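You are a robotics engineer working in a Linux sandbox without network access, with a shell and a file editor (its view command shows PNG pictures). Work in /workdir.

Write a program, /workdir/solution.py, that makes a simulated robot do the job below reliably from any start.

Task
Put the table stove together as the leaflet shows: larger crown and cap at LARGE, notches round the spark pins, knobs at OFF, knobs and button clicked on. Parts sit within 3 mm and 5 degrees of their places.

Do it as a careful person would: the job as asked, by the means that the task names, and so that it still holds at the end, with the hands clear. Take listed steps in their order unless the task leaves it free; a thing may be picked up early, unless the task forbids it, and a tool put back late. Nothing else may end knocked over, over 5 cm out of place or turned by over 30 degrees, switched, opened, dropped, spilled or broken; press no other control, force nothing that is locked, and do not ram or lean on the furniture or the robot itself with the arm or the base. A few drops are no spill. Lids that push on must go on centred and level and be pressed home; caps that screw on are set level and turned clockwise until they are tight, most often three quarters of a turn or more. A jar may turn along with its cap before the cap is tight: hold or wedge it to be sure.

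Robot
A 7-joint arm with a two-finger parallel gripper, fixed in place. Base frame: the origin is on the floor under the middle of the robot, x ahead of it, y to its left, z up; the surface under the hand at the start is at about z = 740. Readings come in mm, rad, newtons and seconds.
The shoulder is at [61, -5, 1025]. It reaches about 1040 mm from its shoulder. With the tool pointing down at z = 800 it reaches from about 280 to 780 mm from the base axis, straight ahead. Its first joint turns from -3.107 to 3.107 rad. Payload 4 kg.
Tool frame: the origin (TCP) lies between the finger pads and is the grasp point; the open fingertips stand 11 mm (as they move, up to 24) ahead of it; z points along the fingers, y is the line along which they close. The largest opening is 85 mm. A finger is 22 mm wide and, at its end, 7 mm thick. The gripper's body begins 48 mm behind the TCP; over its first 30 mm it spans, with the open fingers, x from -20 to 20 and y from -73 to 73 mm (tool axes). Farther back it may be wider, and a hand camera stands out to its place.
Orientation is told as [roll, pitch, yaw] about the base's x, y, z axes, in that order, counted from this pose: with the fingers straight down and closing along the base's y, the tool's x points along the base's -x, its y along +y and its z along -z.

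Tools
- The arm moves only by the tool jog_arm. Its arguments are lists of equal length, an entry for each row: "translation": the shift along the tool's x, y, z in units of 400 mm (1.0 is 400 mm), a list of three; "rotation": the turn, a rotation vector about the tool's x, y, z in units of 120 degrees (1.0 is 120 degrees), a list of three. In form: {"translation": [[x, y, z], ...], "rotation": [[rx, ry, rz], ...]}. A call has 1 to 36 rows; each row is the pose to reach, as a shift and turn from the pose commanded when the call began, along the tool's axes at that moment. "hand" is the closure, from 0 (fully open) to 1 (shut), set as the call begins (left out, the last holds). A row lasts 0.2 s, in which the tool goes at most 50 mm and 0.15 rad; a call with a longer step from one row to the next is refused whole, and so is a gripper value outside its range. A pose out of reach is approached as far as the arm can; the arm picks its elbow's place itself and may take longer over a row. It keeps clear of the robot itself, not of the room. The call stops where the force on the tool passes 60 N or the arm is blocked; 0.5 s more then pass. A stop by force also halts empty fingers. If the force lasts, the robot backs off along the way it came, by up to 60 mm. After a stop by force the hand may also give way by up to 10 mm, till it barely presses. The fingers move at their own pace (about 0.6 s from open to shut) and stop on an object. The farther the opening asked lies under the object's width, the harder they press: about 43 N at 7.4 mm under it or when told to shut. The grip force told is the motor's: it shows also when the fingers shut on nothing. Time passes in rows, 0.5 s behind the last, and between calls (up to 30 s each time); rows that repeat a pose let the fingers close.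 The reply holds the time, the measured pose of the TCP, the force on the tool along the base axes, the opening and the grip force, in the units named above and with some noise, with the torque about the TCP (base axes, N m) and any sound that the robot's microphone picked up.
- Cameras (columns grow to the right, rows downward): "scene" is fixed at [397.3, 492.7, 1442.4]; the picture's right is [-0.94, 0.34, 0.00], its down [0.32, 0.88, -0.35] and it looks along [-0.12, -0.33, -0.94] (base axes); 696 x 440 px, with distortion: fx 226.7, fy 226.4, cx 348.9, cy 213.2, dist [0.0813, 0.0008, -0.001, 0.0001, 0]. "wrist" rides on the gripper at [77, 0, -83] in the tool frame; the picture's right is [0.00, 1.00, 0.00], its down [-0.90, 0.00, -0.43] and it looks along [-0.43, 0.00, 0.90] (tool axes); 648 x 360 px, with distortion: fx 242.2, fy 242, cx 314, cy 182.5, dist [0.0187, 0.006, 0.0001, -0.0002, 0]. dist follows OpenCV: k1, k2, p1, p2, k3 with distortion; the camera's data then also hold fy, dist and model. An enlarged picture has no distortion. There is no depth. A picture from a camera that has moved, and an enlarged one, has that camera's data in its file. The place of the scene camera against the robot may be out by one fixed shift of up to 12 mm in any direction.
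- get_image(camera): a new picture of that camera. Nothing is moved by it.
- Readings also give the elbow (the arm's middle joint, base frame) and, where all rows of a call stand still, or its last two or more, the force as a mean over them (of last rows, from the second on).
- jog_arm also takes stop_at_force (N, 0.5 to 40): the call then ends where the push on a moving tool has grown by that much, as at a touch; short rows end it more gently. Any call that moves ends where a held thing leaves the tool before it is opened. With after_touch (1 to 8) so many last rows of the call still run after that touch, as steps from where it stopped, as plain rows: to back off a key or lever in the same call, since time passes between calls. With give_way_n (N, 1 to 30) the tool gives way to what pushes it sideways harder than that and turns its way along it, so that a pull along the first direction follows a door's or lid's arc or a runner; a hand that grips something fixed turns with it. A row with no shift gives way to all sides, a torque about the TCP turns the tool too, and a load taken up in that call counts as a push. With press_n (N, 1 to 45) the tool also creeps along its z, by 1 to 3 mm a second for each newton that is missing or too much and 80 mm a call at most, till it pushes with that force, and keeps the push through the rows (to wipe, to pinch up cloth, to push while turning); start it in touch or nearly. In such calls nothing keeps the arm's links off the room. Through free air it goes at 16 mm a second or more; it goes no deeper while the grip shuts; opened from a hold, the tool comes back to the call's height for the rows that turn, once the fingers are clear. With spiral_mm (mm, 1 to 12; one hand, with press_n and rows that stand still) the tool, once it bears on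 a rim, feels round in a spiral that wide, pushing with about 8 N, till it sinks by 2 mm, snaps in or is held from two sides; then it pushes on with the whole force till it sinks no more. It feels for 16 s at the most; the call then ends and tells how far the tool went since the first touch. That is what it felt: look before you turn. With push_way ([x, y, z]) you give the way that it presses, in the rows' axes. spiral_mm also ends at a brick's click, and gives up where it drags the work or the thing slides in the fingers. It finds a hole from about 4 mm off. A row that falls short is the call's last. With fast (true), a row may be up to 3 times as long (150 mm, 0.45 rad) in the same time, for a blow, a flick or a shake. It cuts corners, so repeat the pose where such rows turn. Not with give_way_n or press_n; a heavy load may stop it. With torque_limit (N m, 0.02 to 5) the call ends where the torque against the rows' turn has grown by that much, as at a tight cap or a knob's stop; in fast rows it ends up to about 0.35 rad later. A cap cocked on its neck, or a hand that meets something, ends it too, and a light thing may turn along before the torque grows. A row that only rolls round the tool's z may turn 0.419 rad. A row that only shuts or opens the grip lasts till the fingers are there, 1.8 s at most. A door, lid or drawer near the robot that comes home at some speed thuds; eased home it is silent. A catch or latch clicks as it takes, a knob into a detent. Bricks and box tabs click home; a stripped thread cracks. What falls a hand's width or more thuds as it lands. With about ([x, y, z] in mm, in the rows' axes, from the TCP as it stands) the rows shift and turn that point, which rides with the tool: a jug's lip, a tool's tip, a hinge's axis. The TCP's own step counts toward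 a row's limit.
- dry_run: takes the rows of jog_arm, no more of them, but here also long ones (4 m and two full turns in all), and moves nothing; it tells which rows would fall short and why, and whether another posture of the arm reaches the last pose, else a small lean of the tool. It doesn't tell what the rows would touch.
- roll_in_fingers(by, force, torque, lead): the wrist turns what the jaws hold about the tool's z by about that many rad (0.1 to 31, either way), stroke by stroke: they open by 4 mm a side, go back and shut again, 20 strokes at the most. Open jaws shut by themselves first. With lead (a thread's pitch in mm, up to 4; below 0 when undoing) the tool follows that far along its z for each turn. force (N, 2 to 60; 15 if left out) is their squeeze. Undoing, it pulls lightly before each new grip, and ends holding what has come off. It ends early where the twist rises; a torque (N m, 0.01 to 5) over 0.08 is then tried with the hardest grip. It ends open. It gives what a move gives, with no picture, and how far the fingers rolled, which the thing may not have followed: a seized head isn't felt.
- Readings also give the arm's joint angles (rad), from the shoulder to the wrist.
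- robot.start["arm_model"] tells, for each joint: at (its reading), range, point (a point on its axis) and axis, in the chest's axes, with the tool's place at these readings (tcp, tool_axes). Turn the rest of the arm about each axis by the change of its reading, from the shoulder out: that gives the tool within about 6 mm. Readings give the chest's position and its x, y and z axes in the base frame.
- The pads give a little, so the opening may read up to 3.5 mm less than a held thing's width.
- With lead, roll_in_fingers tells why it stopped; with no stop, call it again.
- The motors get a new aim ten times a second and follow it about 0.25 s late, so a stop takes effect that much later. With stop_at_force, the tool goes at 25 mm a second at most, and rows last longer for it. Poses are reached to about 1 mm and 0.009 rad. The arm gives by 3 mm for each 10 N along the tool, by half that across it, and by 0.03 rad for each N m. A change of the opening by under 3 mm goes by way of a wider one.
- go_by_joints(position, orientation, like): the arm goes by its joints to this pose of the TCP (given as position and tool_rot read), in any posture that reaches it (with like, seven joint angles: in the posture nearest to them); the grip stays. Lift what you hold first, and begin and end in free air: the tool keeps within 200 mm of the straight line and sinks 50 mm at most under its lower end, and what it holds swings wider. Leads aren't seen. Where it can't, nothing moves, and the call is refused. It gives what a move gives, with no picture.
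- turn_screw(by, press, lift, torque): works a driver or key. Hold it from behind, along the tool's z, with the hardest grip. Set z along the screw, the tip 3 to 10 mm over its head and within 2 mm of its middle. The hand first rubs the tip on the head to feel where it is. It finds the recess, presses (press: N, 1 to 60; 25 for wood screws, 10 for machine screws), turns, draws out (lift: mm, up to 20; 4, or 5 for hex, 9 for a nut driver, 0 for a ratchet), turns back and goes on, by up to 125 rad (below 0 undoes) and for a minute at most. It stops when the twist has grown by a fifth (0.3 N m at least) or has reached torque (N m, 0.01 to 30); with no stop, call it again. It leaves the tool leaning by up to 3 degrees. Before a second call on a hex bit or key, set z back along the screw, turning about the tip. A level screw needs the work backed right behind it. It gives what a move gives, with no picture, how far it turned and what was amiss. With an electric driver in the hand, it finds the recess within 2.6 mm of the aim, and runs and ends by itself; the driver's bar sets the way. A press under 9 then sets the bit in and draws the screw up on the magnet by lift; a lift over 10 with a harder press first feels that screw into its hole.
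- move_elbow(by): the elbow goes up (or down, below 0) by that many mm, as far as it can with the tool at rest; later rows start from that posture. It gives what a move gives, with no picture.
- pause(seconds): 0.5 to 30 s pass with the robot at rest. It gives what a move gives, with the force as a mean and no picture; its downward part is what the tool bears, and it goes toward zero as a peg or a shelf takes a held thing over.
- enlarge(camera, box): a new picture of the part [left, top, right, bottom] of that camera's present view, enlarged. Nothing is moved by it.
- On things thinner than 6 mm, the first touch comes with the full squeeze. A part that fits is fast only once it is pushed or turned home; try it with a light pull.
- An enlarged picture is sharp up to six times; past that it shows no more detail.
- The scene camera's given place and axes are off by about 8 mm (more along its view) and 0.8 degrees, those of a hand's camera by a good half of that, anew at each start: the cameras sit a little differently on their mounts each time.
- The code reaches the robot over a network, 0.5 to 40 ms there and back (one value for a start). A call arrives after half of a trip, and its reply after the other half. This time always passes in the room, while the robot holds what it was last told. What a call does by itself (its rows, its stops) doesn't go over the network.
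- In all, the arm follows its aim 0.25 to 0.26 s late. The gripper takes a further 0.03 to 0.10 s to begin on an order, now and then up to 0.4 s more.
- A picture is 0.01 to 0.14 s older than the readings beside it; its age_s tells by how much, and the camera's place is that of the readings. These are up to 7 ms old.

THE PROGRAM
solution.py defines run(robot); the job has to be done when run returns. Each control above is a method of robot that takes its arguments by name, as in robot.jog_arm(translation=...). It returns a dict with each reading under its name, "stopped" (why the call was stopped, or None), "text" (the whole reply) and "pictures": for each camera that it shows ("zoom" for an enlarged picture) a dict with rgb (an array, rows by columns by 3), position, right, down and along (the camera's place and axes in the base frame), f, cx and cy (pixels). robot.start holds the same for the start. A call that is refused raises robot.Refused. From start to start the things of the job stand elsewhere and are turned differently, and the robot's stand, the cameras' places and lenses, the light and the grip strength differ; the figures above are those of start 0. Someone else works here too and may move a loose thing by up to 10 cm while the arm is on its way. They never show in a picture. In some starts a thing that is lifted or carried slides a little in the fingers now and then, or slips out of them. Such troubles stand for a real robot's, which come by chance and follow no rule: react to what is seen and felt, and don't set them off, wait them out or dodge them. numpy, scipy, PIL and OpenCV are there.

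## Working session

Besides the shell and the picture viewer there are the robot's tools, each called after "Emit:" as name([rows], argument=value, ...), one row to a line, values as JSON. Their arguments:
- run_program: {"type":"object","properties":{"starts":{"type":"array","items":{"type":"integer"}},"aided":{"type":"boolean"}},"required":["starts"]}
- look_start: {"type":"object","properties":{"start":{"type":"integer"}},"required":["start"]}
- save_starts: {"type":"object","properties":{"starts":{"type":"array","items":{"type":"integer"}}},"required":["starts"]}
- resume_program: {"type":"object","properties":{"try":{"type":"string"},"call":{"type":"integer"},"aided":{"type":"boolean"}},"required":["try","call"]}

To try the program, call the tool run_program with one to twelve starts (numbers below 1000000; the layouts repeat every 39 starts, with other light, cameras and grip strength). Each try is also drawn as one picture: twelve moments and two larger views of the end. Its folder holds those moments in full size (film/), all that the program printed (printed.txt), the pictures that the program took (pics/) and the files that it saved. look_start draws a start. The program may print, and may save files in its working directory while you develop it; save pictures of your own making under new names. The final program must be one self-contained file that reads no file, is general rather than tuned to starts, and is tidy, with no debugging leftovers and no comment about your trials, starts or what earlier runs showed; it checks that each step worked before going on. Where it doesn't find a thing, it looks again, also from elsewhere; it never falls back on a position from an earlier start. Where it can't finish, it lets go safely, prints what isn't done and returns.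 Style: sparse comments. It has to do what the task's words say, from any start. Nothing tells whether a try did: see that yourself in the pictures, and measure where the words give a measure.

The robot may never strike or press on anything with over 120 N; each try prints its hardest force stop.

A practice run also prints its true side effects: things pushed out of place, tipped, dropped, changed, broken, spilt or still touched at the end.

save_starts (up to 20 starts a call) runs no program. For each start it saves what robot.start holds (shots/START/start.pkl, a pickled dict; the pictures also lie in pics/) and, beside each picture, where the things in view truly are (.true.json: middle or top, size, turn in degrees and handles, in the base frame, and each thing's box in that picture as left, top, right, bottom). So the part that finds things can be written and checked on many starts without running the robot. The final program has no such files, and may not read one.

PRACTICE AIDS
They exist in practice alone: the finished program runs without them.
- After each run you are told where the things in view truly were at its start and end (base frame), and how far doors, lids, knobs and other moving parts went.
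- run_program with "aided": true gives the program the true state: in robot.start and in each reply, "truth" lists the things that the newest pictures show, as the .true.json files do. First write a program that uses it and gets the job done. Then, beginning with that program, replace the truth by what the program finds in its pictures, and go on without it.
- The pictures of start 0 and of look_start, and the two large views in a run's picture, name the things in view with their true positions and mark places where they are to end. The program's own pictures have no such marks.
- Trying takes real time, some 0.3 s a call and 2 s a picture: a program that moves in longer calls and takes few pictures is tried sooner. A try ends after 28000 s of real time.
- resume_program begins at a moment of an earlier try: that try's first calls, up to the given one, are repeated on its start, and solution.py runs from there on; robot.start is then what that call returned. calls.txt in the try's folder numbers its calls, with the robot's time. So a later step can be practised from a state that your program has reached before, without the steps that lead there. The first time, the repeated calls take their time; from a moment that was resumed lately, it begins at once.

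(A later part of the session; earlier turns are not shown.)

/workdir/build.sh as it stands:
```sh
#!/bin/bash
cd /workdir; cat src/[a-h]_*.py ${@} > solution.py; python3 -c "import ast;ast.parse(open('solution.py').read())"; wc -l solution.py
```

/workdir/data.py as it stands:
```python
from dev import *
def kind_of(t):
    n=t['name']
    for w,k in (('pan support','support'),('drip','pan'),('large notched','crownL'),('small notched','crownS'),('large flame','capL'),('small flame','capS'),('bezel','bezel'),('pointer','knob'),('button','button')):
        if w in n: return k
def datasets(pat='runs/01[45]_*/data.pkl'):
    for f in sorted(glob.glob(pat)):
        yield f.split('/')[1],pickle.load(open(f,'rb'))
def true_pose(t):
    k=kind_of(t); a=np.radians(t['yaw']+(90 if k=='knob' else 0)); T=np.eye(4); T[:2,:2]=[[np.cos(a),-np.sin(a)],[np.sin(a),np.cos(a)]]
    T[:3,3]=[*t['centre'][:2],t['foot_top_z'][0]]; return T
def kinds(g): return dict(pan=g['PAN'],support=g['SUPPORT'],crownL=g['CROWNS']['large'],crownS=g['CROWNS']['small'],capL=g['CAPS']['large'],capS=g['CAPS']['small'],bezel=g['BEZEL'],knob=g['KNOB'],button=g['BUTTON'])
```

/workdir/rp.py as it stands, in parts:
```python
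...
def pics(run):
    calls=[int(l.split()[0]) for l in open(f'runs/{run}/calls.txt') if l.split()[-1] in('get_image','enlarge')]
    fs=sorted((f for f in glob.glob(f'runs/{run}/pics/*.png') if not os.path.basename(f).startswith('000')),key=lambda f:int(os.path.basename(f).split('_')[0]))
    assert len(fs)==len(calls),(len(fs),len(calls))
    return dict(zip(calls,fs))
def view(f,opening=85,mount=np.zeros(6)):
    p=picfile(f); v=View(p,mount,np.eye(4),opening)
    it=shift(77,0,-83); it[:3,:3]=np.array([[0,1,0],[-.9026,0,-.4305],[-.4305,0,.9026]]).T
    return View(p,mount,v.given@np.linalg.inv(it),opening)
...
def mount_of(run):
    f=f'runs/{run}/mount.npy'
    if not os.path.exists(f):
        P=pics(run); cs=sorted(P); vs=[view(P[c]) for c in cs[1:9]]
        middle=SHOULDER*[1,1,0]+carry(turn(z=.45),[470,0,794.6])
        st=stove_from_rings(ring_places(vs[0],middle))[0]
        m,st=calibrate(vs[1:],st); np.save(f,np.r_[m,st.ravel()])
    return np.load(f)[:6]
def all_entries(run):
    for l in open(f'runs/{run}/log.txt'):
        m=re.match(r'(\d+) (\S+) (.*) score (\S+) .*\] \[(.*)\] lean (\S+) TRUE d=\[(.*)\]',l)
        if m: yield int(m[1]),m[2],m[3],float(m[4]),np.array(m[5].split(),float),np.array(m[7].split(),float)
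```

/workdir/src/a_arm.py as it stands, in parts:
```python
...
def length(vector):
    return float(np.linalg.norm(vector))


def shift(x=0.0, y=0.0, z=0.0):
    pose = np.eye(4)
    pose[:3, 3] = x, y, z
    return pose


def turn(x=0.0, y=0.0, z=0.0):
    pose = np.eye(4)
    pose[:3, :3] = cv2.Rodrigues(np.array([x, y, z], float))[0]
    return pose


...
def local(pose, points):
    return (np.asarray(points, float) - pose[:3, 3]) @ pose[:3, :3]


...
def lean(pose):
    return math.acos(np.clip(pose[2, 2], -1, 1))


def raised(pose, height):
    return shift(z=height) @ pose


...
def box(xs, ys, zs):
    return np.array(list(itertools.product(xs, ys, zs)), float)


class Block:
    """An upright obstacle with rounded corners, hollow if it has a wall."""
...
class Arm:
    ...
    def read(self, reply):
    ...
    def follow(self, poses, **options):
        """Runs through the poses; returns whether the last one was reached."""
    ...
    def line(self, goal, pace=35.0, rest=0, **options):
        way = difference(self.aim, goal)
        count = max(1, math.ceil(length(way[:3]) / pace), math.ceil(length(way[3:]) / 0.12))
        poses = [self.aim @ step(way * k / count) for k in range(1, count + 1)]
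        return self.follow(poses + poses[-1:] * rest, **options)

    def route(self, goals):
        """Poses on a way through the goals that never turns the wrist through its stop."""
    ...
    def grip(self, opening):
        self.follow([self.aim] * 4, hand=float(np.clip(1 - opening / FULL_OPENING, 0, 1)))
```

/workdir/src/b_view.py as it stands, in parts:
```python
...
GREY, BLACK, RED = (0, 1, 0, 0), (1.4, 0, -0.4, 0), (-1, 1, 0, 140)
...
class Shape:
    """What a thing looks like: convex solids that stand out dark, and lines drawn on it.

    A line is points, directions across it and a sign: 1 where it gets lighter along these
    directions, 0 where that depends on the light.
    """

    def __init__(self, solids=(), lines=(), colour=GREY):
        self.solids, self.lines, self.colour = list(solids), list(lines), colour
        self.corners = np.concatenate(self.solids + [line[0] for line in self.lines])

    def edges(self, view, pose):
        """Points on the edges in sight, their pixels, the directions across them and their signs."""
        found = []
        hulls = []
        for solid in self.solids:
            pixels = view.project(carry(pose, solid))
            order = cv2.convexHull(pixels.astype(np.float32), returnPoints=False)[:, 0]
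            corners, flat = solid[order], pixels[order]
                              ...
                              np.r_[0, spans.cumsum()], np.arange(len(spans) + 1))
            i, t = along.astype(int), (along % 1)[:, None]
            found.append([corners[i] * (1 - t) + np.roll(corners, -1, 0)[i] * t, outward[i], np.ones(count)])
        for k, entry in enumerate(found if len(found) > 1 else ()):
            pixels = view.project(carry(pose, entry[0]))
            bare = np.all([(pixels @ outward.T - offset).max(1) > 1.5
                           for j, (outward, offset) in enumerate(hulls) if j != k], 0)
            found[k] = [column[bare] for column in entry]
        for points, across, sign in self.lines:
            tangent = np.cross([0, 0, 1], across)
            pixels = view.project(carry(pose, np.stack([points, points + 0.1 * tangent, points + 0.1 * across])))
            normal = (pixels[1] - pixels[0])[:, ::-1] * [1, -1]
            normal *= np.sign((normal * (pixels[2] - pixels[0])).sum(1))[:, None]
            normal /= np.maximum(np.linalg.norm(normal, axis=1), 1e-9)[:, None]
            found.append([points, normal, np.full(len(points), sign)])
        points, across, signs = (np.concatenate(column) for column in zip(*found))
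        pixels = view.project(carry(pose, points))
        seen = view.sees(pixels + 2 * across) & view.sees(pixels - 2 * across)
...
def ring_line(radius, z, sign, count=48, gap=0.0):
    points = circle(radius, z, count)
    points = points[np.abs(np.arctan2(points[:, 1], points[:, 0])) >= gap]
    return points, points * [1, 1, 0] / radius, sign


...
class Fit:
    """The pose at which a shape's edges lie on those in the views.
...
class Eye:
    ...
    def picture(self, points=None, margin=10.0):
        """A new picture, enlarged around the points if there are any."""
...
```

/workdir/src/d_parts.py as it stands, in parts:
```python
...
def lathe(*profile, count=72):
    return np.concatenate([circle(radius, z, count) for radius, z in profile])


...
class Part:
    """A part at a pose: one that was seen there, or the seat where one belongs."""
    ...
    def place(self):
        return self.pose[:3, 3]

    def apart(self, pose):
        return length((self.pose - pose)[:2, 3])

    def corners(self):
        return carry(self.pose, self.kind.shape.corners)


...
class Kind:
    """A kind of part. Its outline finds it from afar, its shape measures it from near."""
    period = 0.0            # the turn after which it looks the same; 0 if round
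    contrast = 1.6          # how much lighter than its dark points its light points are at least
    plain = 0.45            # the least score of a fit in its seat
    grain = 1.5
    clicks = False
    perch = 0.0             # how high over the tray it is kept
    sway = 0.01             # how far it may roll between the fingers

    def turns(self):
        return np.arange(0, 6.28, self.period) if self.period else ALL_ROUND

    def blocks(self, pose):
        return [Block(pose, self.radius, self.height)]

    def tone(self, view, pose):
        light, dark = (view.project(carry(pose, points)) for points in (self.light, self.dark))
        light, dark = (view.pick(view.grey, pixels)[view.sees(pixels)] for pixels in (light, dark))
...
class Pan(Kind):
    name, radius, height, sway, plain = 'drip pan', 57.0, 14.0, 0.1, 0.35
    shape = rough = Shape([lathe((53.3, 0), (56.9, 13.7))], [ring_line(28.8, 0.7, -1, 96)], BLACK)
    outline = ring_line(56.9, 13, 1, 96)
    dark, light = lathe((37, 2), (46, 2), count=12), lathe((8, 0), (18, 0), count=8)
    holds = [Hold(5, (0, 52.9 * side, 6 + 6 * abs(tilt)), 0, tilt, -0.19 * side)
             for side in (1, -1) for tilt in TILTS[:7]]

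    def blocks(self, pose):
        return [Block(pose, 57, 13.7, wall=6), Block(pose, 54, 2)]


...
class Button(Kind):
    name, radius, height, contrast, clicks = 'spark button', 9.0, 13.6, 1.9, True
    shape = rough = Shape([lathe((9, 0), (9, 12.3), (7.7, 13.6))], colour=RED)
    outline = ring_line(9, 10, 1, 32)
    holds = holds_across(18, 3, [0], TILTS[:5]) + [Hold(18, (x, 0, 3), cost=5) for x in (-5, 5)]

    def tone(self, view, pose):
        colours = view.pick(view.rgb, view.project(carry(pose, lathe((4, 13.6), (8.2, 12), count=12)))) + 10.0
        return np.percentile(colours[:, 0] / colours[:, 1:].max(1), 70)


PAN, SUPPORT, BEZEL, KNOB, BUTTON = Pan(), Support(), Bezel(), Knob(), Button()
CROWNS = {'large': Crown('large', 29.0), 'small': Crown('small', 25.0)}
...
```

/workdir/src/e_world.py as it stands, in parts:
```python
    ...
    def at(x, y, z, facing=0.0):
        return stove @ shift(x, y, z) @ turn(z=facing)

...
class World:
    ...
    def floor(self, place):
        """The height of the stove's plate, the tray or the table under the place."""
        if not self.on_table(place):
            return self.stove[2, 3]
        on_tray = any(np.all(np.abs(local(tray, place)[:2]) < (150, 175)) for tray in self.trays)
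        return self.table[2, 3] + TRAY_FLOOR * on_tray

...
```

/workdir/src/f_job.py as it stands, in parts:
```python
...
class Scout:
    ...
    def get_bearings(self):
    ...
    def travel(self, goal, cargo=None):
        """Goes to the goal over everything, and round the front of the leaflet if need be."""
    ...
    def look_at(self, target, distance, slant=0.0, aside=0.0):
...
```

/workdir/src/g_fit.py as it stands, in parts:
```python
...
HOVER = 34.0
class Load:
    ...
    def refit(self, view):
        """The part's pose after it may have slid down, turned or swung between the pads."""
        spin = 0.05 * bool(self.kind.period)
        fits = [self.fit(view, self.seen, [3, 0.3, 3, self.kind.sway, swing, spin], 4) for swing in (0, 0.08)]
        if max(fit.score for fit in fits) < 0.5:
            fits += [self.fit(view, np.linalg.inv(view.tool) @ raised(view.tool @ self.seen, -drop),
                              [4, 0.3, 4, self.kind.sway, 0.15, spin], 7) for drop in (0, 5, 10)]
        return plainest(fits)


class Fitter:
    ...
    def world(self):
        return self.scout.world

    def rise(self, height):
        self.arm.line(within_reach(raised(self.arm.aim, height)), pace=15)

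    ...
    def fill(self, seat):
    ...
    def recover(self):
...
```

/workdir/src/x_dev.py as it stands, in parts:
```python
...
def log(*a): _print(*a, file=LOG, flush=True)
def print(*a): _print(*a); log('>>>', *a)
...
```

View /workdir/v/m1.png

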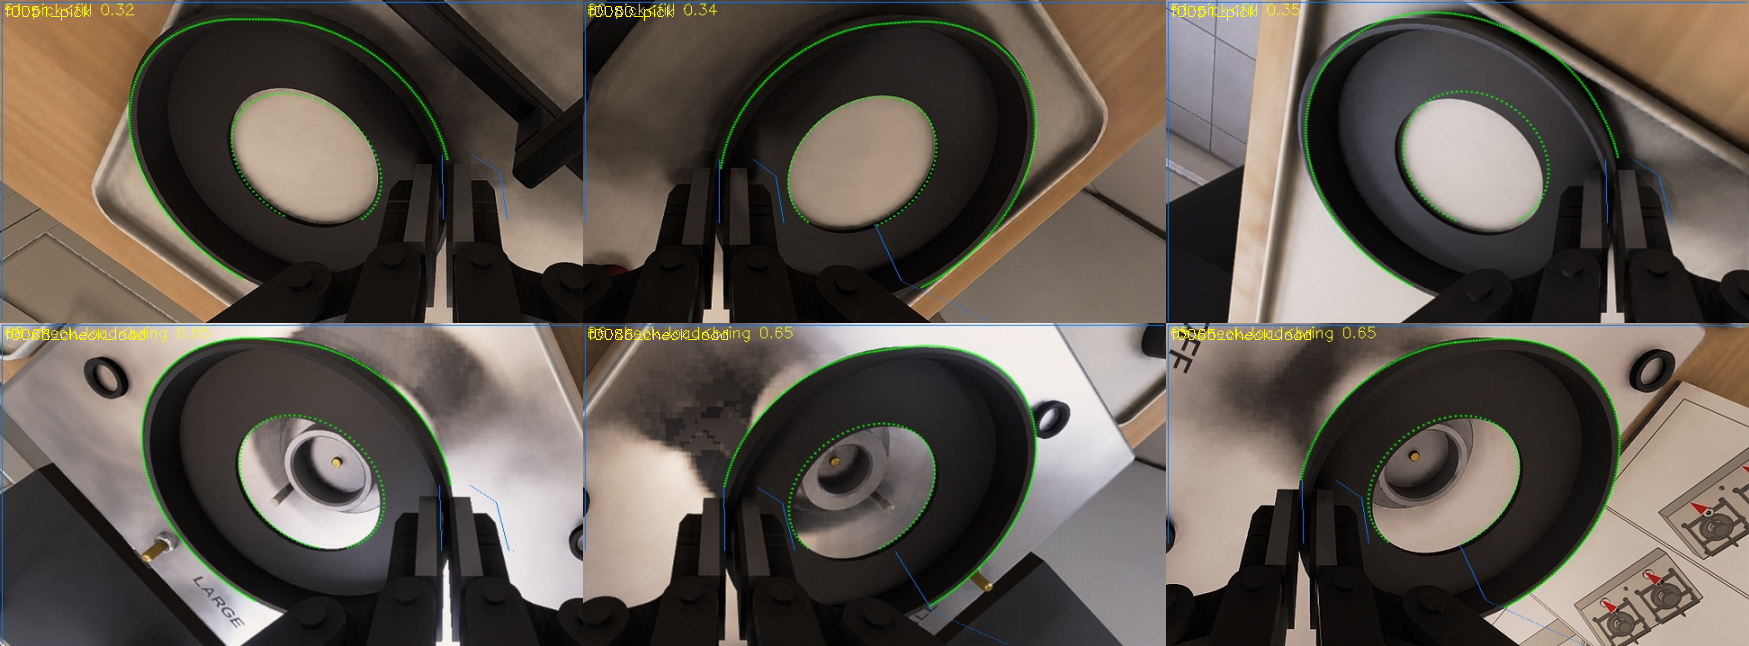

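```bash
cd /workdir; python3 - <<'E'
p='src/b_view.py'; s=open(p).read()
s=s.replace('''    """What a thing looks like: convex solids that stand out dark, and lines drawn on it.

    A line is points, directions across it and a sign: 1 where it gets lighter along these
    directions, 0 where that depends on the light.
    """

    def __init__(self, solids=(), lines=(), colour=GREY):
        self.solids, self.lines, self.colour = list(solids), list(lines), colour
        self.corners = np.concatenate(self.solids + [line[0] for line in self.lines])
''','''    """What a thing looks like: convex solids that stand out dark, lines on it and a bore through it.

    A line is points, directions across it and a sign: 1 where it gets lighter along these
    directions, 0 where that depends on the light. A bore is a radius and a height.
    """

    def __init__(self, solids=(), lines=(), colour=GREY, bore=None):
        self.solids, self.lines, self.colour, self.bore = list(solids), list(lines), colour, bore
        self.corners = np.concatenate(self.solids + [line[0] for line in self.lines])

    def lines_from(self, eye):
        if not self.bore:
            return self.lines
        points, across, sign = ring_line(self.bore[0], 0, -1, 96)
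        points[:, 2] = self.bore[1] * (((eye - points) * across).sum(1) > 0)
        return self.lines + [(points, across, sign)]
''')
s=s.replace("        for points, across, sign in self.lines:\n","        for points, across, sign in self.lines_from(local(pose, view.eye)):\n")
open(p,'w').write(s)
E
cat > t21.py <<'E'
from rp import *
S=[]
for run in sorted(os.path.basename(r) for r in glob.glob('runs/021_*'))[:6]:
    P=pics(run); m=mount_of(run); done=set()
    for c,who,name,s,p,d in all_entries(run):
        w=who.split('<')[0]
        if name=='drip pan' and w in('check_load','measure','pick') and c not in done and length(d)<4:
            done.add(c); S.append((w,view(P[c],17 if w=='measure' else 4.5,m),p-d-[0,0,0]))
def score(x,show=False):
    sh=Shape([lathe((x[2],x[5]),(x[3],x[4]-x[6]),(x[3],x[4]))],[],BLACK,(x[0],x[1])); r=[]
    for w,v,t in S:
        f=Fit(sh,shift(*t),[v],[2,2,1,.03,.03,0],2.5); r.append((f.score,*(f.pose[:3,3]-t),math.degrees(lean(f.pose)),f.swell))
    r=np.array(r)
    if show:
        for w in('check_load','measure','pick'):
            a=r[[e[0]==w for e in S]]; print(w,len(a),'score',np.sort(a[:,0])[:3],'mean',a.mean(0),'sd',a.std(0))
    return r[:,0].mean()
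x=np.array([28.8,3,53.3,56.9,13.7,0,0.01]); best=score(x,True)
for stepsize in (0.6,0.3):
    for i in range(len(x)):
        for sg in (1,-1):
            moved=False
            while True:
                y=x.copy(); y[i]+=sg*stepsize; s=score(y)
                if s>best+1e-3: best,x,moved=s,y,True
                else: break
            if moved: break
    print(x,best,flush=True)
score(x,True)
E
timeout 560 python3 t21.py
```

```text
check_load 15 score [0.45 0.56 0.57] mean [ 0.61 -0.02 -0.36  0.27  0.81  0.22] sd [0.05 0.66 0.78 0.63 0.51 0.27]
measure 12 score [0.69 0.73 0.77] mean [ 0.82  0.23  0.29  0.15  0.1  -0.38] sd [0.06 0.39 0.43 0.27 0.06 0.08]
pick 12 score [0.57 0.63 0.64] mean [ 0.67  0.55 -0.06  0.16  0.37 -0.14] sd [0.04 0.73 0.59 0.45 0.28 0.65]
[28.8   3.6  54.5  56.9  13.7   0.6   0.01] 0.8065596978887205
[28.8   3.3  54.5  56.9  13.4   0.6   0.01] 0.825878920251096
check_load 15 score [0.63 0.7  0.82] mean [ 0.84  0.05 -0.06  0.23  0.78 -0.51] sd [0.08 0.46 0.5  0.47 0.56 0.2 ]
measure 12 score [0.7  0.72 0.74] mean [ 0.84  0.27  0.3   0.31  0.28 -0.36] sd [0.1  0.4  0.43 0.28 0.05 0.08]
pick 12 score [0.66 0.66 0.68] mean [ 0.79  0.4   0.13  0.09  0.37 -0.54] sd [0.11 0.57 0.37 0.37 0.11 0.08]
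```

```bash
cd /workdir; sed -i 's/^x=np.array(\[28.8,3,53.3,56.9,13.7,0,0.01\])/x=np.array([28.8,3.3,54.5,56.9,13.4,0.3,0.01])/; s/for stepsize in (0.6,0.3)/for stepsize in (0.25,0.12)/' t21.py; timeout 560 python3 t21.py | tail -5
```

```text
[28.8   2.8  54.5  56.9  13.4   0.3   0.01] 0.841983810904164
[28.68  2.8  54.62 56.9  13.4   0.3   0.01] 0.8509093438651815
check_load 15 score [0.65 0.72 0.83] mean [ 0.88  0.06 -0.05  0.38  0.95 -0.63] sd [0.09 0.47 0.46 0.41 0.57 0.15]
measure 12 score [0.71 0.72 0.73] mean [ 0.85  0.27  0.3   0.48  0.14 -0.47] sd [0.11 0.4  0.43 0.27 0.06 0.08]
pick 12 score [0.67 0.68 0.7 ] mean [ 0.82  0.38  0.12  0.27  0.19 -0.61] sd [0.12 0.55 0.36 0.38 0.1  0.08]
```

```bash
cd /workdir; python3 - <<'E'
p='src/d_parts.py'; s=open(p).read()
s=s.replace("Shape([lathe((53.3, 0), (56.9, 13.7))], [ring_line(28.8, 0.7, -1, 96)], BLACK)","Shape([lathe((54.6, 0.4), (56.8, 13.5))], colour=BLACK, bore=(28.7, 3.0))")
s=s.replace("Block(pose, 54, 2)]","Block(pose, 54, 3)]")
s=s.replace('''    sway = 0.01             # how far it may roll between the fingers
''','''    sway = 0.01             # how far it may roll between the fingers
    swing = 0.08            # how far it may swing between them, where its looks can tell
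''')
s=s.replace("name, radius, height, contrast, clicks = 'spark button', 9.0, 13.6, 1.9, True","name, radius, height, contrast, clicks, swing = 'spark button', 9.0, 13.6, 1.9, True, 0.0")
open(p,'w').write(s)
p='src/g_fit.py'; s=open(p).read()
s=s.replace("for swing in (0, 0.08)]","for swing in (0, self.kind.swing)]").replace("self.kind.sway, 0.15, spin]","self.kind.sway, 2 * self.kind.swing, spin]")
open(p,'w').write(s)
open('src/x_drop.py','w').write('''

import random
DROPS = []
def truth_of(kind, place):
    ts = [t for t in TRUTH if 'size' in t and t['name'].split()[-1] == kind.name.split()[-1] and (kind.name.split()[0] not in ('large', 'small') or t['name'].split()[0] == kind.name.split()[0])]
    return min(ts, key=lambda t: length(place[:2] - t['centre'][:2]), default=None)
def pack(v): return dict(rgb=v.rgb, position=v.given[:3, 3], right=v.given[:3, 0], down=v.given[:3, 1], along=v.given[:3, 2], f=v.focal[0], fy=v.focal[1], cx=v.centre[0] + .5, cy=v.centre[1] + .5, dist=v.distortion), v.tool, v.opening
class Dropped(Exception): pass
class Dropper(Fitter):
    drops = 0
    def bring(self, goal):
        if self.drops <= 0: return super().bring(goal)
        self.drops -= 1
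        arm, load = self.arm, self.load
        self.rise(30)
        def sweep(goals):
            rows = arm.route(goals); n = min(len(rows), int(len(rows) * random.uniform(0.25, 1.15)) + 1)
            arm.follow(rows[:n]); self.at = arm.pose @ load.in_tool
            arm.follow(rows[n:n + 3] + [rows[min(n + 2, len(rows) - 1)]] * 4, hand=max(0, 1 - (load.width + 25) / 85))
            raise Dropped
        arm.sweep = sweep
        try: self.scout.travel(raised(goal @ load.tool, HOVER), load.corners())
        finally: del arm.sweep
    def work(self):
        random.seed(int(abs(self.arm.joints.sum()) * 1e4) + 1)
        self.scout.get_bearings(); world = self.world; skipped = []
        for seat in world.seats:
            kind = seat.kind
            self.drops = random.random() < (0.35 if kind in (PAN, *CROWNS.values()) else 0.8)
            if any(seat.apart(o.pose) < 5 for o in skipped): self.drops = 1
            for _ in range(4):
                try: self.fill(seat)
                except Trouble as trouble:
                    log('>>> trouble', kind.name, str(trouble)[:75]); self.recover()
                    if 'found' in str(trouble) or 'reach' in str(trouble): break
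                except Dropped:
                    self.load = None; place = self.at[:3, 3].copy(); place[2] = world.floor(place); views = []
                    self.arm.grip(85)
                    self.scout.look_at(place, 280); views.append(self.eye.picture())
                    t = truth_of(kind, place)
                    if t is None: log('DROP', kind.name, 'lost'); break
                    c = np.array(t['centre'], float); near = box(*[(x - kind.radius - 15, x + kind.radius + 15) for x in c[:2]], (c[2],))
                    for slant, aside in ((0, 0), (0.5, 0.5)):
                        self.scout.look_at(c, 200 + kind.radius, slant, aside); views += [self.eye.picture(), self.eye.picture(near)]
                    t = truth_of(kind, c); c = np.array(t['centre'], float)
                    rest = c[2] - kind.height / 2 - world.floor(c)
                    log('DROP', kind.name, 'from', local(world.stove, self.at[:3, 3]).round(), 'to', local(world.stove, c).round(), 'tilt', t['tilt'], 'rest %.0f' % rest)
                    DROPS.append(dict(kind=kind.name, at=self.at, truth=t, views=[pack(v) for v in views], mount=self.eye.mount, stove=world.stove, trays=world.trays, leaflet=world.leaflet, seat=world.seats.index(seat),
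                                      filled=[world.seats.index(s) for s in world.filled], loose=[(p.kind.name, p.pose) for p in world.loose]))
                    pickle.dump(DROPS, open('drops.pkl', 'wb'))
                    part = Part(kind, shift(*c - [0, 0, kind.height / 2]) @ turn(z=math.radians(t['yaw'] + 90 * (kind is KNOB))))
                    if part.apart(seat.pose) < 3 and abs(part.place[2] - seat.place[2]) < 2 and not kind.clicks: world.filled.append(seat); break
                    if t['tilt'] > 5 or any(seat.apart(o.pose) < 5 for o in skipped):
                        part.kind = copy.copy(kind); world.loose.append(part); break
                    world.loose.append(part)
                if seat in world.filled: break
            if seat not in world.filled: skipped.append(seat); log('SKIP', kind.name)
import copy
Fitter = Dropper
''')
E
./build.sh src/x_dev.py src/x_drop.py
```

```text
1499 solution.py
```

Emit:
run_program(starts=[5,7,9,10,11,22], aided=true)

```text
start 5: the program ran to its end; ended at 497 s after 372 calls; force stops 0; side effects: none; picture: runs/022_start5/film.png
truly, at the start (base frame, mm): table stove middle [465.0, 28.0, 780.0], turned -92.0 degrees; drip pan middle [369.0, 512.0, 751.0], turned -17.0 degrees; large notched crown middle [711.0, 348.0, 750.0], turned -96.0 degrees; large flame cap middle [493.0, 327.0, 750.0], turned -90.0 degrees; square pan support middle [541.0, 477.0, 767.0], turned -90.0 degrees; knob bezel middle [405.0, 320.0, 753.0], turned -90.0 degrees; drip pan middle [361.0, -440.0, 751.0], turned -90.0 degrees; small notched crown middle [680.0, -254.0, 750.0], turned 173.0 degrees; small flame cap middle [508.0, -247.0, 750.0], turned 163.0 degrees; square pan support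 middle [547.0, -408.0, 767.0], turned 92.0 degrees; knob bezel middle [405.0, -260.0, 753.0], turned -90.0 degrees; pointer knob middle [351.0, 393.0, 756.0], turned -21.0 degrees; pointer knob middle [331.0, -241.0, 756.0], turned 42.0 degrees; spark button middle [433.0, -348.0, 751.0], turned 50.0 degrees; stove leaflet middle [793.0, 12.0, 873.0], turned -98.0 degrees
truly, at the end (base frame, mm): table stove middle [465.0, 28.0, 780.0], turned -92.0 degrees; drip pan middle [402.0, 340.0, 765.0], turned 1.0 degrees; large notched crown middle [488.0, 138.0, 813.0], turned 179.0 degrees; square pan support middle [530.0, 365.0, 771.0], turned -87.0 degrees; drip pan middle [482.0, -83.0, 802.0], turned -77.0 degrees; small notched crown middle [482.0, -82.0, 813.0], turned 178.0 degrees; small flame cap middle [482.0, -81.0, 825.0], turned 151.0 degrees; square pan support middle [482.0, -82.0, 818.0], turned 88.0 degrees; knob bezel middle [359.0, 123.0, 806.0], turned -59.0 degrees; pointer knob middle [339.0, -421.0, 760.0], turned 6.0 degrees; spark button middle [358.0, 32.0, 805.0], turned 6.0 degrees; large burner tray middle [465.0, 425.0, 745.0], turned -90.0 degrees; stove leaflet middle [793.0, 12.0, 873.0], turned -98.0 degrees; small burner tray middle [466.0, -364.0, 745.0], turned -90.0 degrees

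start 7: the program ran to its end; ended at 593 s after 440 calls; force stops 0; side effects: none; picture: runs/022_start7/film.png
truly, at the start (base frame, mm): table stove middle [475.0, 35.0, 780.0], turned -89.0 degrees; drip pan middle [364.0, 464.0, 751.0], turned -45.0 degrees; large notched crown middle [608.0, 337.0, 754.0], turned 135.0 degrees; large flame cap middle [493.0, 327.0, 750.0], turned -90.0 degrees; square pan support middle [541.0, 477.0, 767.0], turned -90.0 degrees; knob bezel middle [405.0, 320.0, 753.0], turned -90.0 degrees; drip pan middle [361.0, -424.0, 751.0], turned 109.0 degrees; small notched crown middle [585.0, -267.0, 754.0], turned -145.0 degrees; small flame cap middle [493.0, -267.0, 750.0], turned -90.0 degrees; square pan support middle [541.0, -417.0, 767.0], turned -90.0 degrees; knob bezel middle [405.0, -260.0, 753.0], turned -90.0 degrees; pointer knob middle [288.0, 150.0, 752.0], turned 75.0 degrees; pointer knob middle [284.0, -113.0, 752.0], turned -151.0 degrees; spark button middle [304.0, -311.0, 751.0], turned 42.0 degrees; small burner tray middle [465.0, -365.0, 745.0], turned -90.0 degrees; stove leaflet middle [754.0, 43.0, 873.0], turned -92.0 degrees
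truly, at the end (base frame, mm): table stove middle [475.0, 35.0, 780.0], turned -89.0 degrees; drip pan middle [493.0, 147.0, 802.0], turned 6.0 degrees; large notched crown middle [494.0, 145.0, 813.0], turned -174.0 degrees; large flame cap middle [491.0, 188.0, 819.0], turned -67.0 degrees; square pan support middle [502.0, 210.0, 815.0], turned -87.0 degrees; knob bezel middle [366.0, 144.0, 797.0], turned 21.0 degrees; drip pan middle [496.0, -75.0, 802.0], turned 129.0 degrees; square pan support middle [543.0, -239.0, 793.0], turned -88.0 degrees; knob bezel middle [369.0, -76.0, 797.0], turned -8.0 degrees; pointer knob middle [367.0, 144.0, 813.0], turned -88.0 degrees; pointer knob middle [366.0, 143.0, 838.0], turned -90.0 degrees; spark button middle [368.0, 34.0, 805.0], turned 6.0 degrees; stove leaflet middle [754.0, 43.0, 873.0], turned -92.0 degrees; large burner tray middle [465.0, 425.0, 745.0], turned -90.0 degrees; small burner tray middle [465.0, -365.0, 745.0], turned -90.0 degrees
not home knob
not home knob
not home knob
not seated knob

start 9: the program ran to its end; ended at 481 s after 364 calls; force stops 0; side effects: none; picture: runs/022_start9/film.png
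truly, at the start (base frame, mm): table stove middle [395.0, 433.0, 780.0], turned -46.0 degrees; drip pan middle [17.0, 629.0, 751.0], turned -117.0 degrees; large notched crown middle [290.0, 718.0, 754.0], turned 62.0 degrees; large flame cap middle [188.0, 651.0, 750.0], turned -45.0 degrees; square pan support middle [85.0, 816.0, 766.0], turned 41.0 degrees; knob bezel middle [131.0, 583.0, 753.0], turned -45.0 degrees; drip pan middle [637.0, 15.0, 751.0], turned -45.0 degrees; small notched crown middle [653.0, 289.0, 754.0], turned -127.0 degrees; small flame cap middle [641.0, 173.0, 750.0], turned -42.0 degrees; square pan support middle [808.0, 124.0, 766.0], turned -140.0 degrees; knob bezel middle [541.0, 173.0, 753.0], turned -45.0 degrees; pointer knob middle [144.0, 387.0, 752.0], turned 76.0 degrees; pointer knob middle [497.0, 87.0, 756.0], turned -42.0 degrees; spark button middle [561.0, 56.0, 751.0], turned -10.0 degrees; small burner tray middle [658.0, 141.0, 745.0], turned -45.0 degrees
truly, at the end (base frame, mm): table stove middle [395.0, 433.0, 780.0], turned -46.0 degrees; drip pan middle [333.0, 527.0, 802.0], turned -34.0 degrees; large notched crown middle [334.0, 526.0, 813.0], turned -136.0 degrees; large flame cap middle [334.0, 526.0, 825.0], turned 20.0 degrees; square pan support middle [333.0, 527.0, 818.0], turned 44.0 degrees; knob bezel middle [241.0, 438.0, 797.0], turned 18.0 degrees; drip pan middle [485.0, 367.0, 802.0], turned 15.0 degrees; small notched crown middle [485.0, 368.0, 813.0], turned -136.0 degrees; small flame cap middle [484.0, 368.0, 825.0], turned 0.0 degrees; square pan support middle [486.0, 368.0, 818.0], turned 44.0 degrees; knob bezel middle [394.0, 279.0, 797.0], turned 45.0 degrees; pointer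 knob middle [129.0, 487.0, 756.0], turned -67.0 degrees; pointer knob middle [393.0, 279.0, 813.0], turned -47.0 degrees; spark button middle [317.0, 359.0, 805.0], turned 51.0 degrees; small burner tray middle [657.0, 141.0, 745.0], turned -45.0 degrees; large burner tray middle [99.0, 700.0, 745.0], turned -45.0 degrees

start 10: the program ran to its end; ended at 547 s after 402 calls; force stops 0; side effects: none; picture: runs/022_start10/film.png
truly, at the start (base frame, mm): table stove middle [411.0, 136.0, 780.0], turned -89.0 degrees; drip pan middle [311.0, 600.0, 751.0], turned -90.0 degrees; large notched crown middle [615.0, 398.0, 751.0], turned -26.0 degrees; large flame cap middle [441.0, 443.0, 750.0], turned 98.0 degrees; square pan support middle [491.0, 577.0, 767.0], turned -90.0 degrees; knob bezel middle [355.0, 420.0, 753.0], turned -90.0 degrees; drip pan middle [311.0, -340.0, 751.0], turned -90.0 degrees; small notched crown middle [633.0, -155.0, 750.0], turned -49.0 degrees; small flame cap middle [497.0, -176.0, 750.0], turned -52.0 degrees; square pan support middle [506.0, -388.0, 766.0], turned -11.0 degrees; knob bezel middle [355.0, -160.0, 753.0], turned -90.0 degrees; pointer knob middle [351.0, 489.0, 756.0], turned 118.0 degrees; pointer knob middle [287.0, -160.0, 756.0], turned -60.0 degrees; spark button middle [342.0, -256.0, 751.0], turned 25.0 degrees; small burner tray middle [415.0, -265.0, 745.0], turned -90.0 degrees; striped cloth middle [702.0, -445.0, 763.0]
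truly, at the end (base frame, mm): table stove middle [411.0, 136.0, 780.0], turned -89.0 degrees; drip pan middle [346.0, 476.0, 758.0], turned -95.0 degrees; large notched crown middle [428.0, 247.0, 813.0], turned 178.0 degrees; large flame cap middle [439.0, 397.0, 751.0], turned 112.0 degrees; square pan support middle [441.0, 269.0, 818.0], turned -174.0 degrees; knob bezel middle [350.0, 421.0, 755.0], turned -90.0 degrees; drip pan middle [433.0, 26.0, 802.0], turned -48.0 degrees; small flame cap middle [433.0, 25.0, 825.0], turned -44.0 degrees; square pan support middle [433.0, 26.0, 818.0], turned 1.0 degrees; knob bezel middle [302.0, 244.0, 797.0], turned -49.0 degrees; pointer knob middle [323.0, 327.0, 807.0], turned 50.0 degrees; pointer knob middle [297.0, -50.0, 807.0], turned -79.0 degrees; spark button middle [304.0, 134.0, 805.0], turned 34.0 degrees; stove leaflet middle [730.0, 133.0, 873.0], turned -90.0 degrees; large burner tray middle [415.0, 525.0, 745.0], turned -90.0 degrees; small burner tray middle [415.0, -265.0, 745.0], turned -90.0 degrees

start 11: the program crashed; ended at 295 s after 231 calls; force stops 0; side effects: none; picture: runs/022_start11/film.png
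truly, at the start (base frame, mm): table stove middle [449.0, -68.0, 780.0], turned -93.0 degrees; drip pan middle [361.0, 400.0, 751.0], turned -90.0 degrees; large notched crown middle [657.0, 217.0, 751.0], turned -56.0 degrees; large flame cap middle [493.0, 227.0, 750.0], turned -90.0 degrees; square pan support middle [541.0, 377.0, 767.0], turned -90.0 degrees; knob bezel middle [405.0, 220.0, 753.0], turned -90.0 degrees; drip pan middle [361.0, -540.0, 751.0], turned -90.0 degrees; small notched crown middle [664.0, -338.0, 751.0], turned 69.0 degrees; small flame cap middle [493.0, -367.0, 750.0], turned -90.0 degrees; square pan support middle [541.0, -517.0, 767.0], turned -90.0 degrees; knob bezel middle [405.0, -360.0, 753.0], turned -90.0 degrees; pointer knob middle [354.0, 296.0, 756.0], turned 86.0 degrees; pointer knob middle [311.0, -338.0, 756.0], turned -40.0 degrees; spark button middle [425.0, -454.0, 751.0], turned 59.0 degrees; large burner tray middle [465.0, 325.0, 745.0], turned -90.0 degrees; stove leaflet middle [806.0, -76.0, 873.0], turned -91.0 degrees
truly, at the end (base frame, mm): table stove middle [449.0, -68.0, 780.0], turned -93.0 degrees; drip pan middle [383.0, 337.0, 765.0], turned -91.0 degrees; large notched crown middle [544.0, 128.0, 807.0], turned -123.0 degrees; large flame cap middle [476.0, 41.0, 817.0], turned -84.0 degrees; square pan support middle [541.0, 375.0, 767.0], turned -91.0 degrees; knob bezel middle [405.0, 220.0, 753.0], turned -90.0 degrees; drip pan middle [464.0, -179.0, 802.0], turned -54.0 degrees; small notched crown middle [618.0, -297.0, 751.0], turned 102.0 degrees; small flame cap middle [467.0, -177.0, 817.0], turned -121.0 degrees; square pan support middle [541.0, -517.0, 767.0], turned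 -90.0 degrees; knob bezel middle [405.0, -360.0, 753.0], turned -90.0 degrees; pointer knob middle [354.0, 296.0, 756.0], turned 86.0 degrees; pointer knob middle [311.0, -338.0, 756.0], turned -40.0 degrees; spark button middle [425.0, -454.0, 751.0], turned 59.0 degrees; large burner tray middle [465.0, 325.0, 745.0], turned -90.0 degrees; blue napkin middle [765.0, 505.0, 762.0]
Traceback (most recent call last):
  File "solution.py", line 1438, in run
    _run(robot)
    ~~~~^^^^^^^
  File "solution.py", line 1394, in run
    Fitter(robot).work()
    ~~~~~~~~~~~~~~~~~~^^
  File "solution.py", line 1472, in work
    try: self.fill(seat)
         ~~~~~~~~~^^^^^^
  File "solution.py", line 1355, in fill
    self.bring(goal)
    ~~~~~~~~~~^^^^^^
  File "solution.py", line 1462, in bring
    try: self.scout.travel(raised(goal @ load.tool, HOVER), load.corners())
         ~~~~~~~~~~~~~~~~~^^^^^^^^^^^^^^^^^^^^^^^^^^^^^^^^^^^^^^^^^^^^^^^^^
  File "solution.py", line 1107, in travel
    self.arm.sweep([up, *detour, down, goal])
    ~~~~~~~~~~~~~~^^^^^^^^^^^^^^^^^^^^^^^^^^^
  File "solution.py", line 1459, in sweep
    arm.follow(rows[n:n + 3] + [rows[min(n + 2, len(rows) - 1)]] * 4, hand=max(0, 1 - (load.width + 25) / 85))
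    ~~~~~~~~~~^^^^^^^^^^^^^^^^^^^^^^^^^^^^^^^^^^^^^^^^^^^^^^^^^^^^^^^^^^^^^^^^^^^^^^^^^^^^^^^^^^^^^^^^^^^^^^^^
  File "solution.py", line 229, in follow
    self.read(self.robot.jog_arm(translation=rows[:count, :3].tolist(),
              ~~~~~~~~~~~~~~~~~~^^^^^^^^^^^^^^^^^^^^^^^^^^^^^^^^^^^^^^^
  File "solution.py", line 1406, in g
    r = fn(**kw)
Refused: row 1 steps farther than a row can; nothing moved

start 22: the program ran to its end; ended at 575 s after 401 calls; force stops 0; side effects: none; picture: runs/022_start22/film.png
truly, at the start (base frame, mm): table stove middle [297.0, 484.0, 780.0], turned -46.0 degrees; drip pan middle [-134.0, 715.0, 751.0], turned -45.0 degrees; large notched crown middle [242.0, 821.0, 750.0], turned 39.0 degrees; large flame cap middle [82.0, 686.0, 750.0], turned -45.0 degrees; square pan support middle [10.0, 826.0, 767.0], turned -45.0 degrees; knob bezel middle [25.0, 619.0, 753.0], turned -45.0 degrees; drip pan middle [546.0, 65.0, 751.0], turned 86.0 degrees; small notched crown middle [560.0, 355.0, 754.0], turned 162.0 degrees; small flame cap middle [502.0, 266.0, 750.0], turned -45.0 degrees; square pan support middle [702.0, 304.0, 766.0], turned 133.0 degrees; knob bezel middle [435.0, 209.0, 753.0], turned -45.0 degrees; pointer knob middle [-23.0, 668.0, 756.0], turned 5.0 degrees; pointer knob middle [347.0, 101.0, 752.0], turned 45.0 degrees; spark button middle [472.0, 158.0, 751.0], turned -12.0 degrees; small burner tray middle [552.0, 177.0, 745.0], turned -45.0 degrees
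truly, at the end (base frame, mm): table stove middle [297.0, 484.0, 780.0], turned -46.0 degrees; drip pan middle [234.0, 577.0, 802.0], turned 9.0 degrees; large notched crown middle [234.0, 577.0, 813.0], turned -135.0 degrees; large flame cap middle [200.0, 603.0, 821.0], turned 17.0 degrees; square pan support middle [235.0, 577.0, 818.0], turned -46.0 degrees; knob bezel middle [143.0, 487.0, 797.0], turned 83.0 degrees; drip pan middle [475.0, 217.0, 763.0], turned 105.0 degrees; small notched crown middle [389.0, 419.0, 813.0], turned -133.0 degrees; small flame cap middle [500.0, 268.0, 750.0], turned -44.0 degrees; square pan support middle [388.0, 420.0, 818.0], turned 134.0 degrees; knob bezel middle [438.0, 197.0, 754.0], turned -35.0 degrees; pointer knob middle [144.0, 487.0, 813.0], turned -45.0 degrees; pointer knob middle [298.0, 331.0, 814.0], turned -44.0 degrees; spark button middle [221.0, 409.0, 805.0], turned 55.0 degrees; stove leaflet middle [497.0, 671.0, 873.0], turned -42.0 degrees; small burner tray middle [552.0, 177.0, 745.0], turned -45.0 degrees
```

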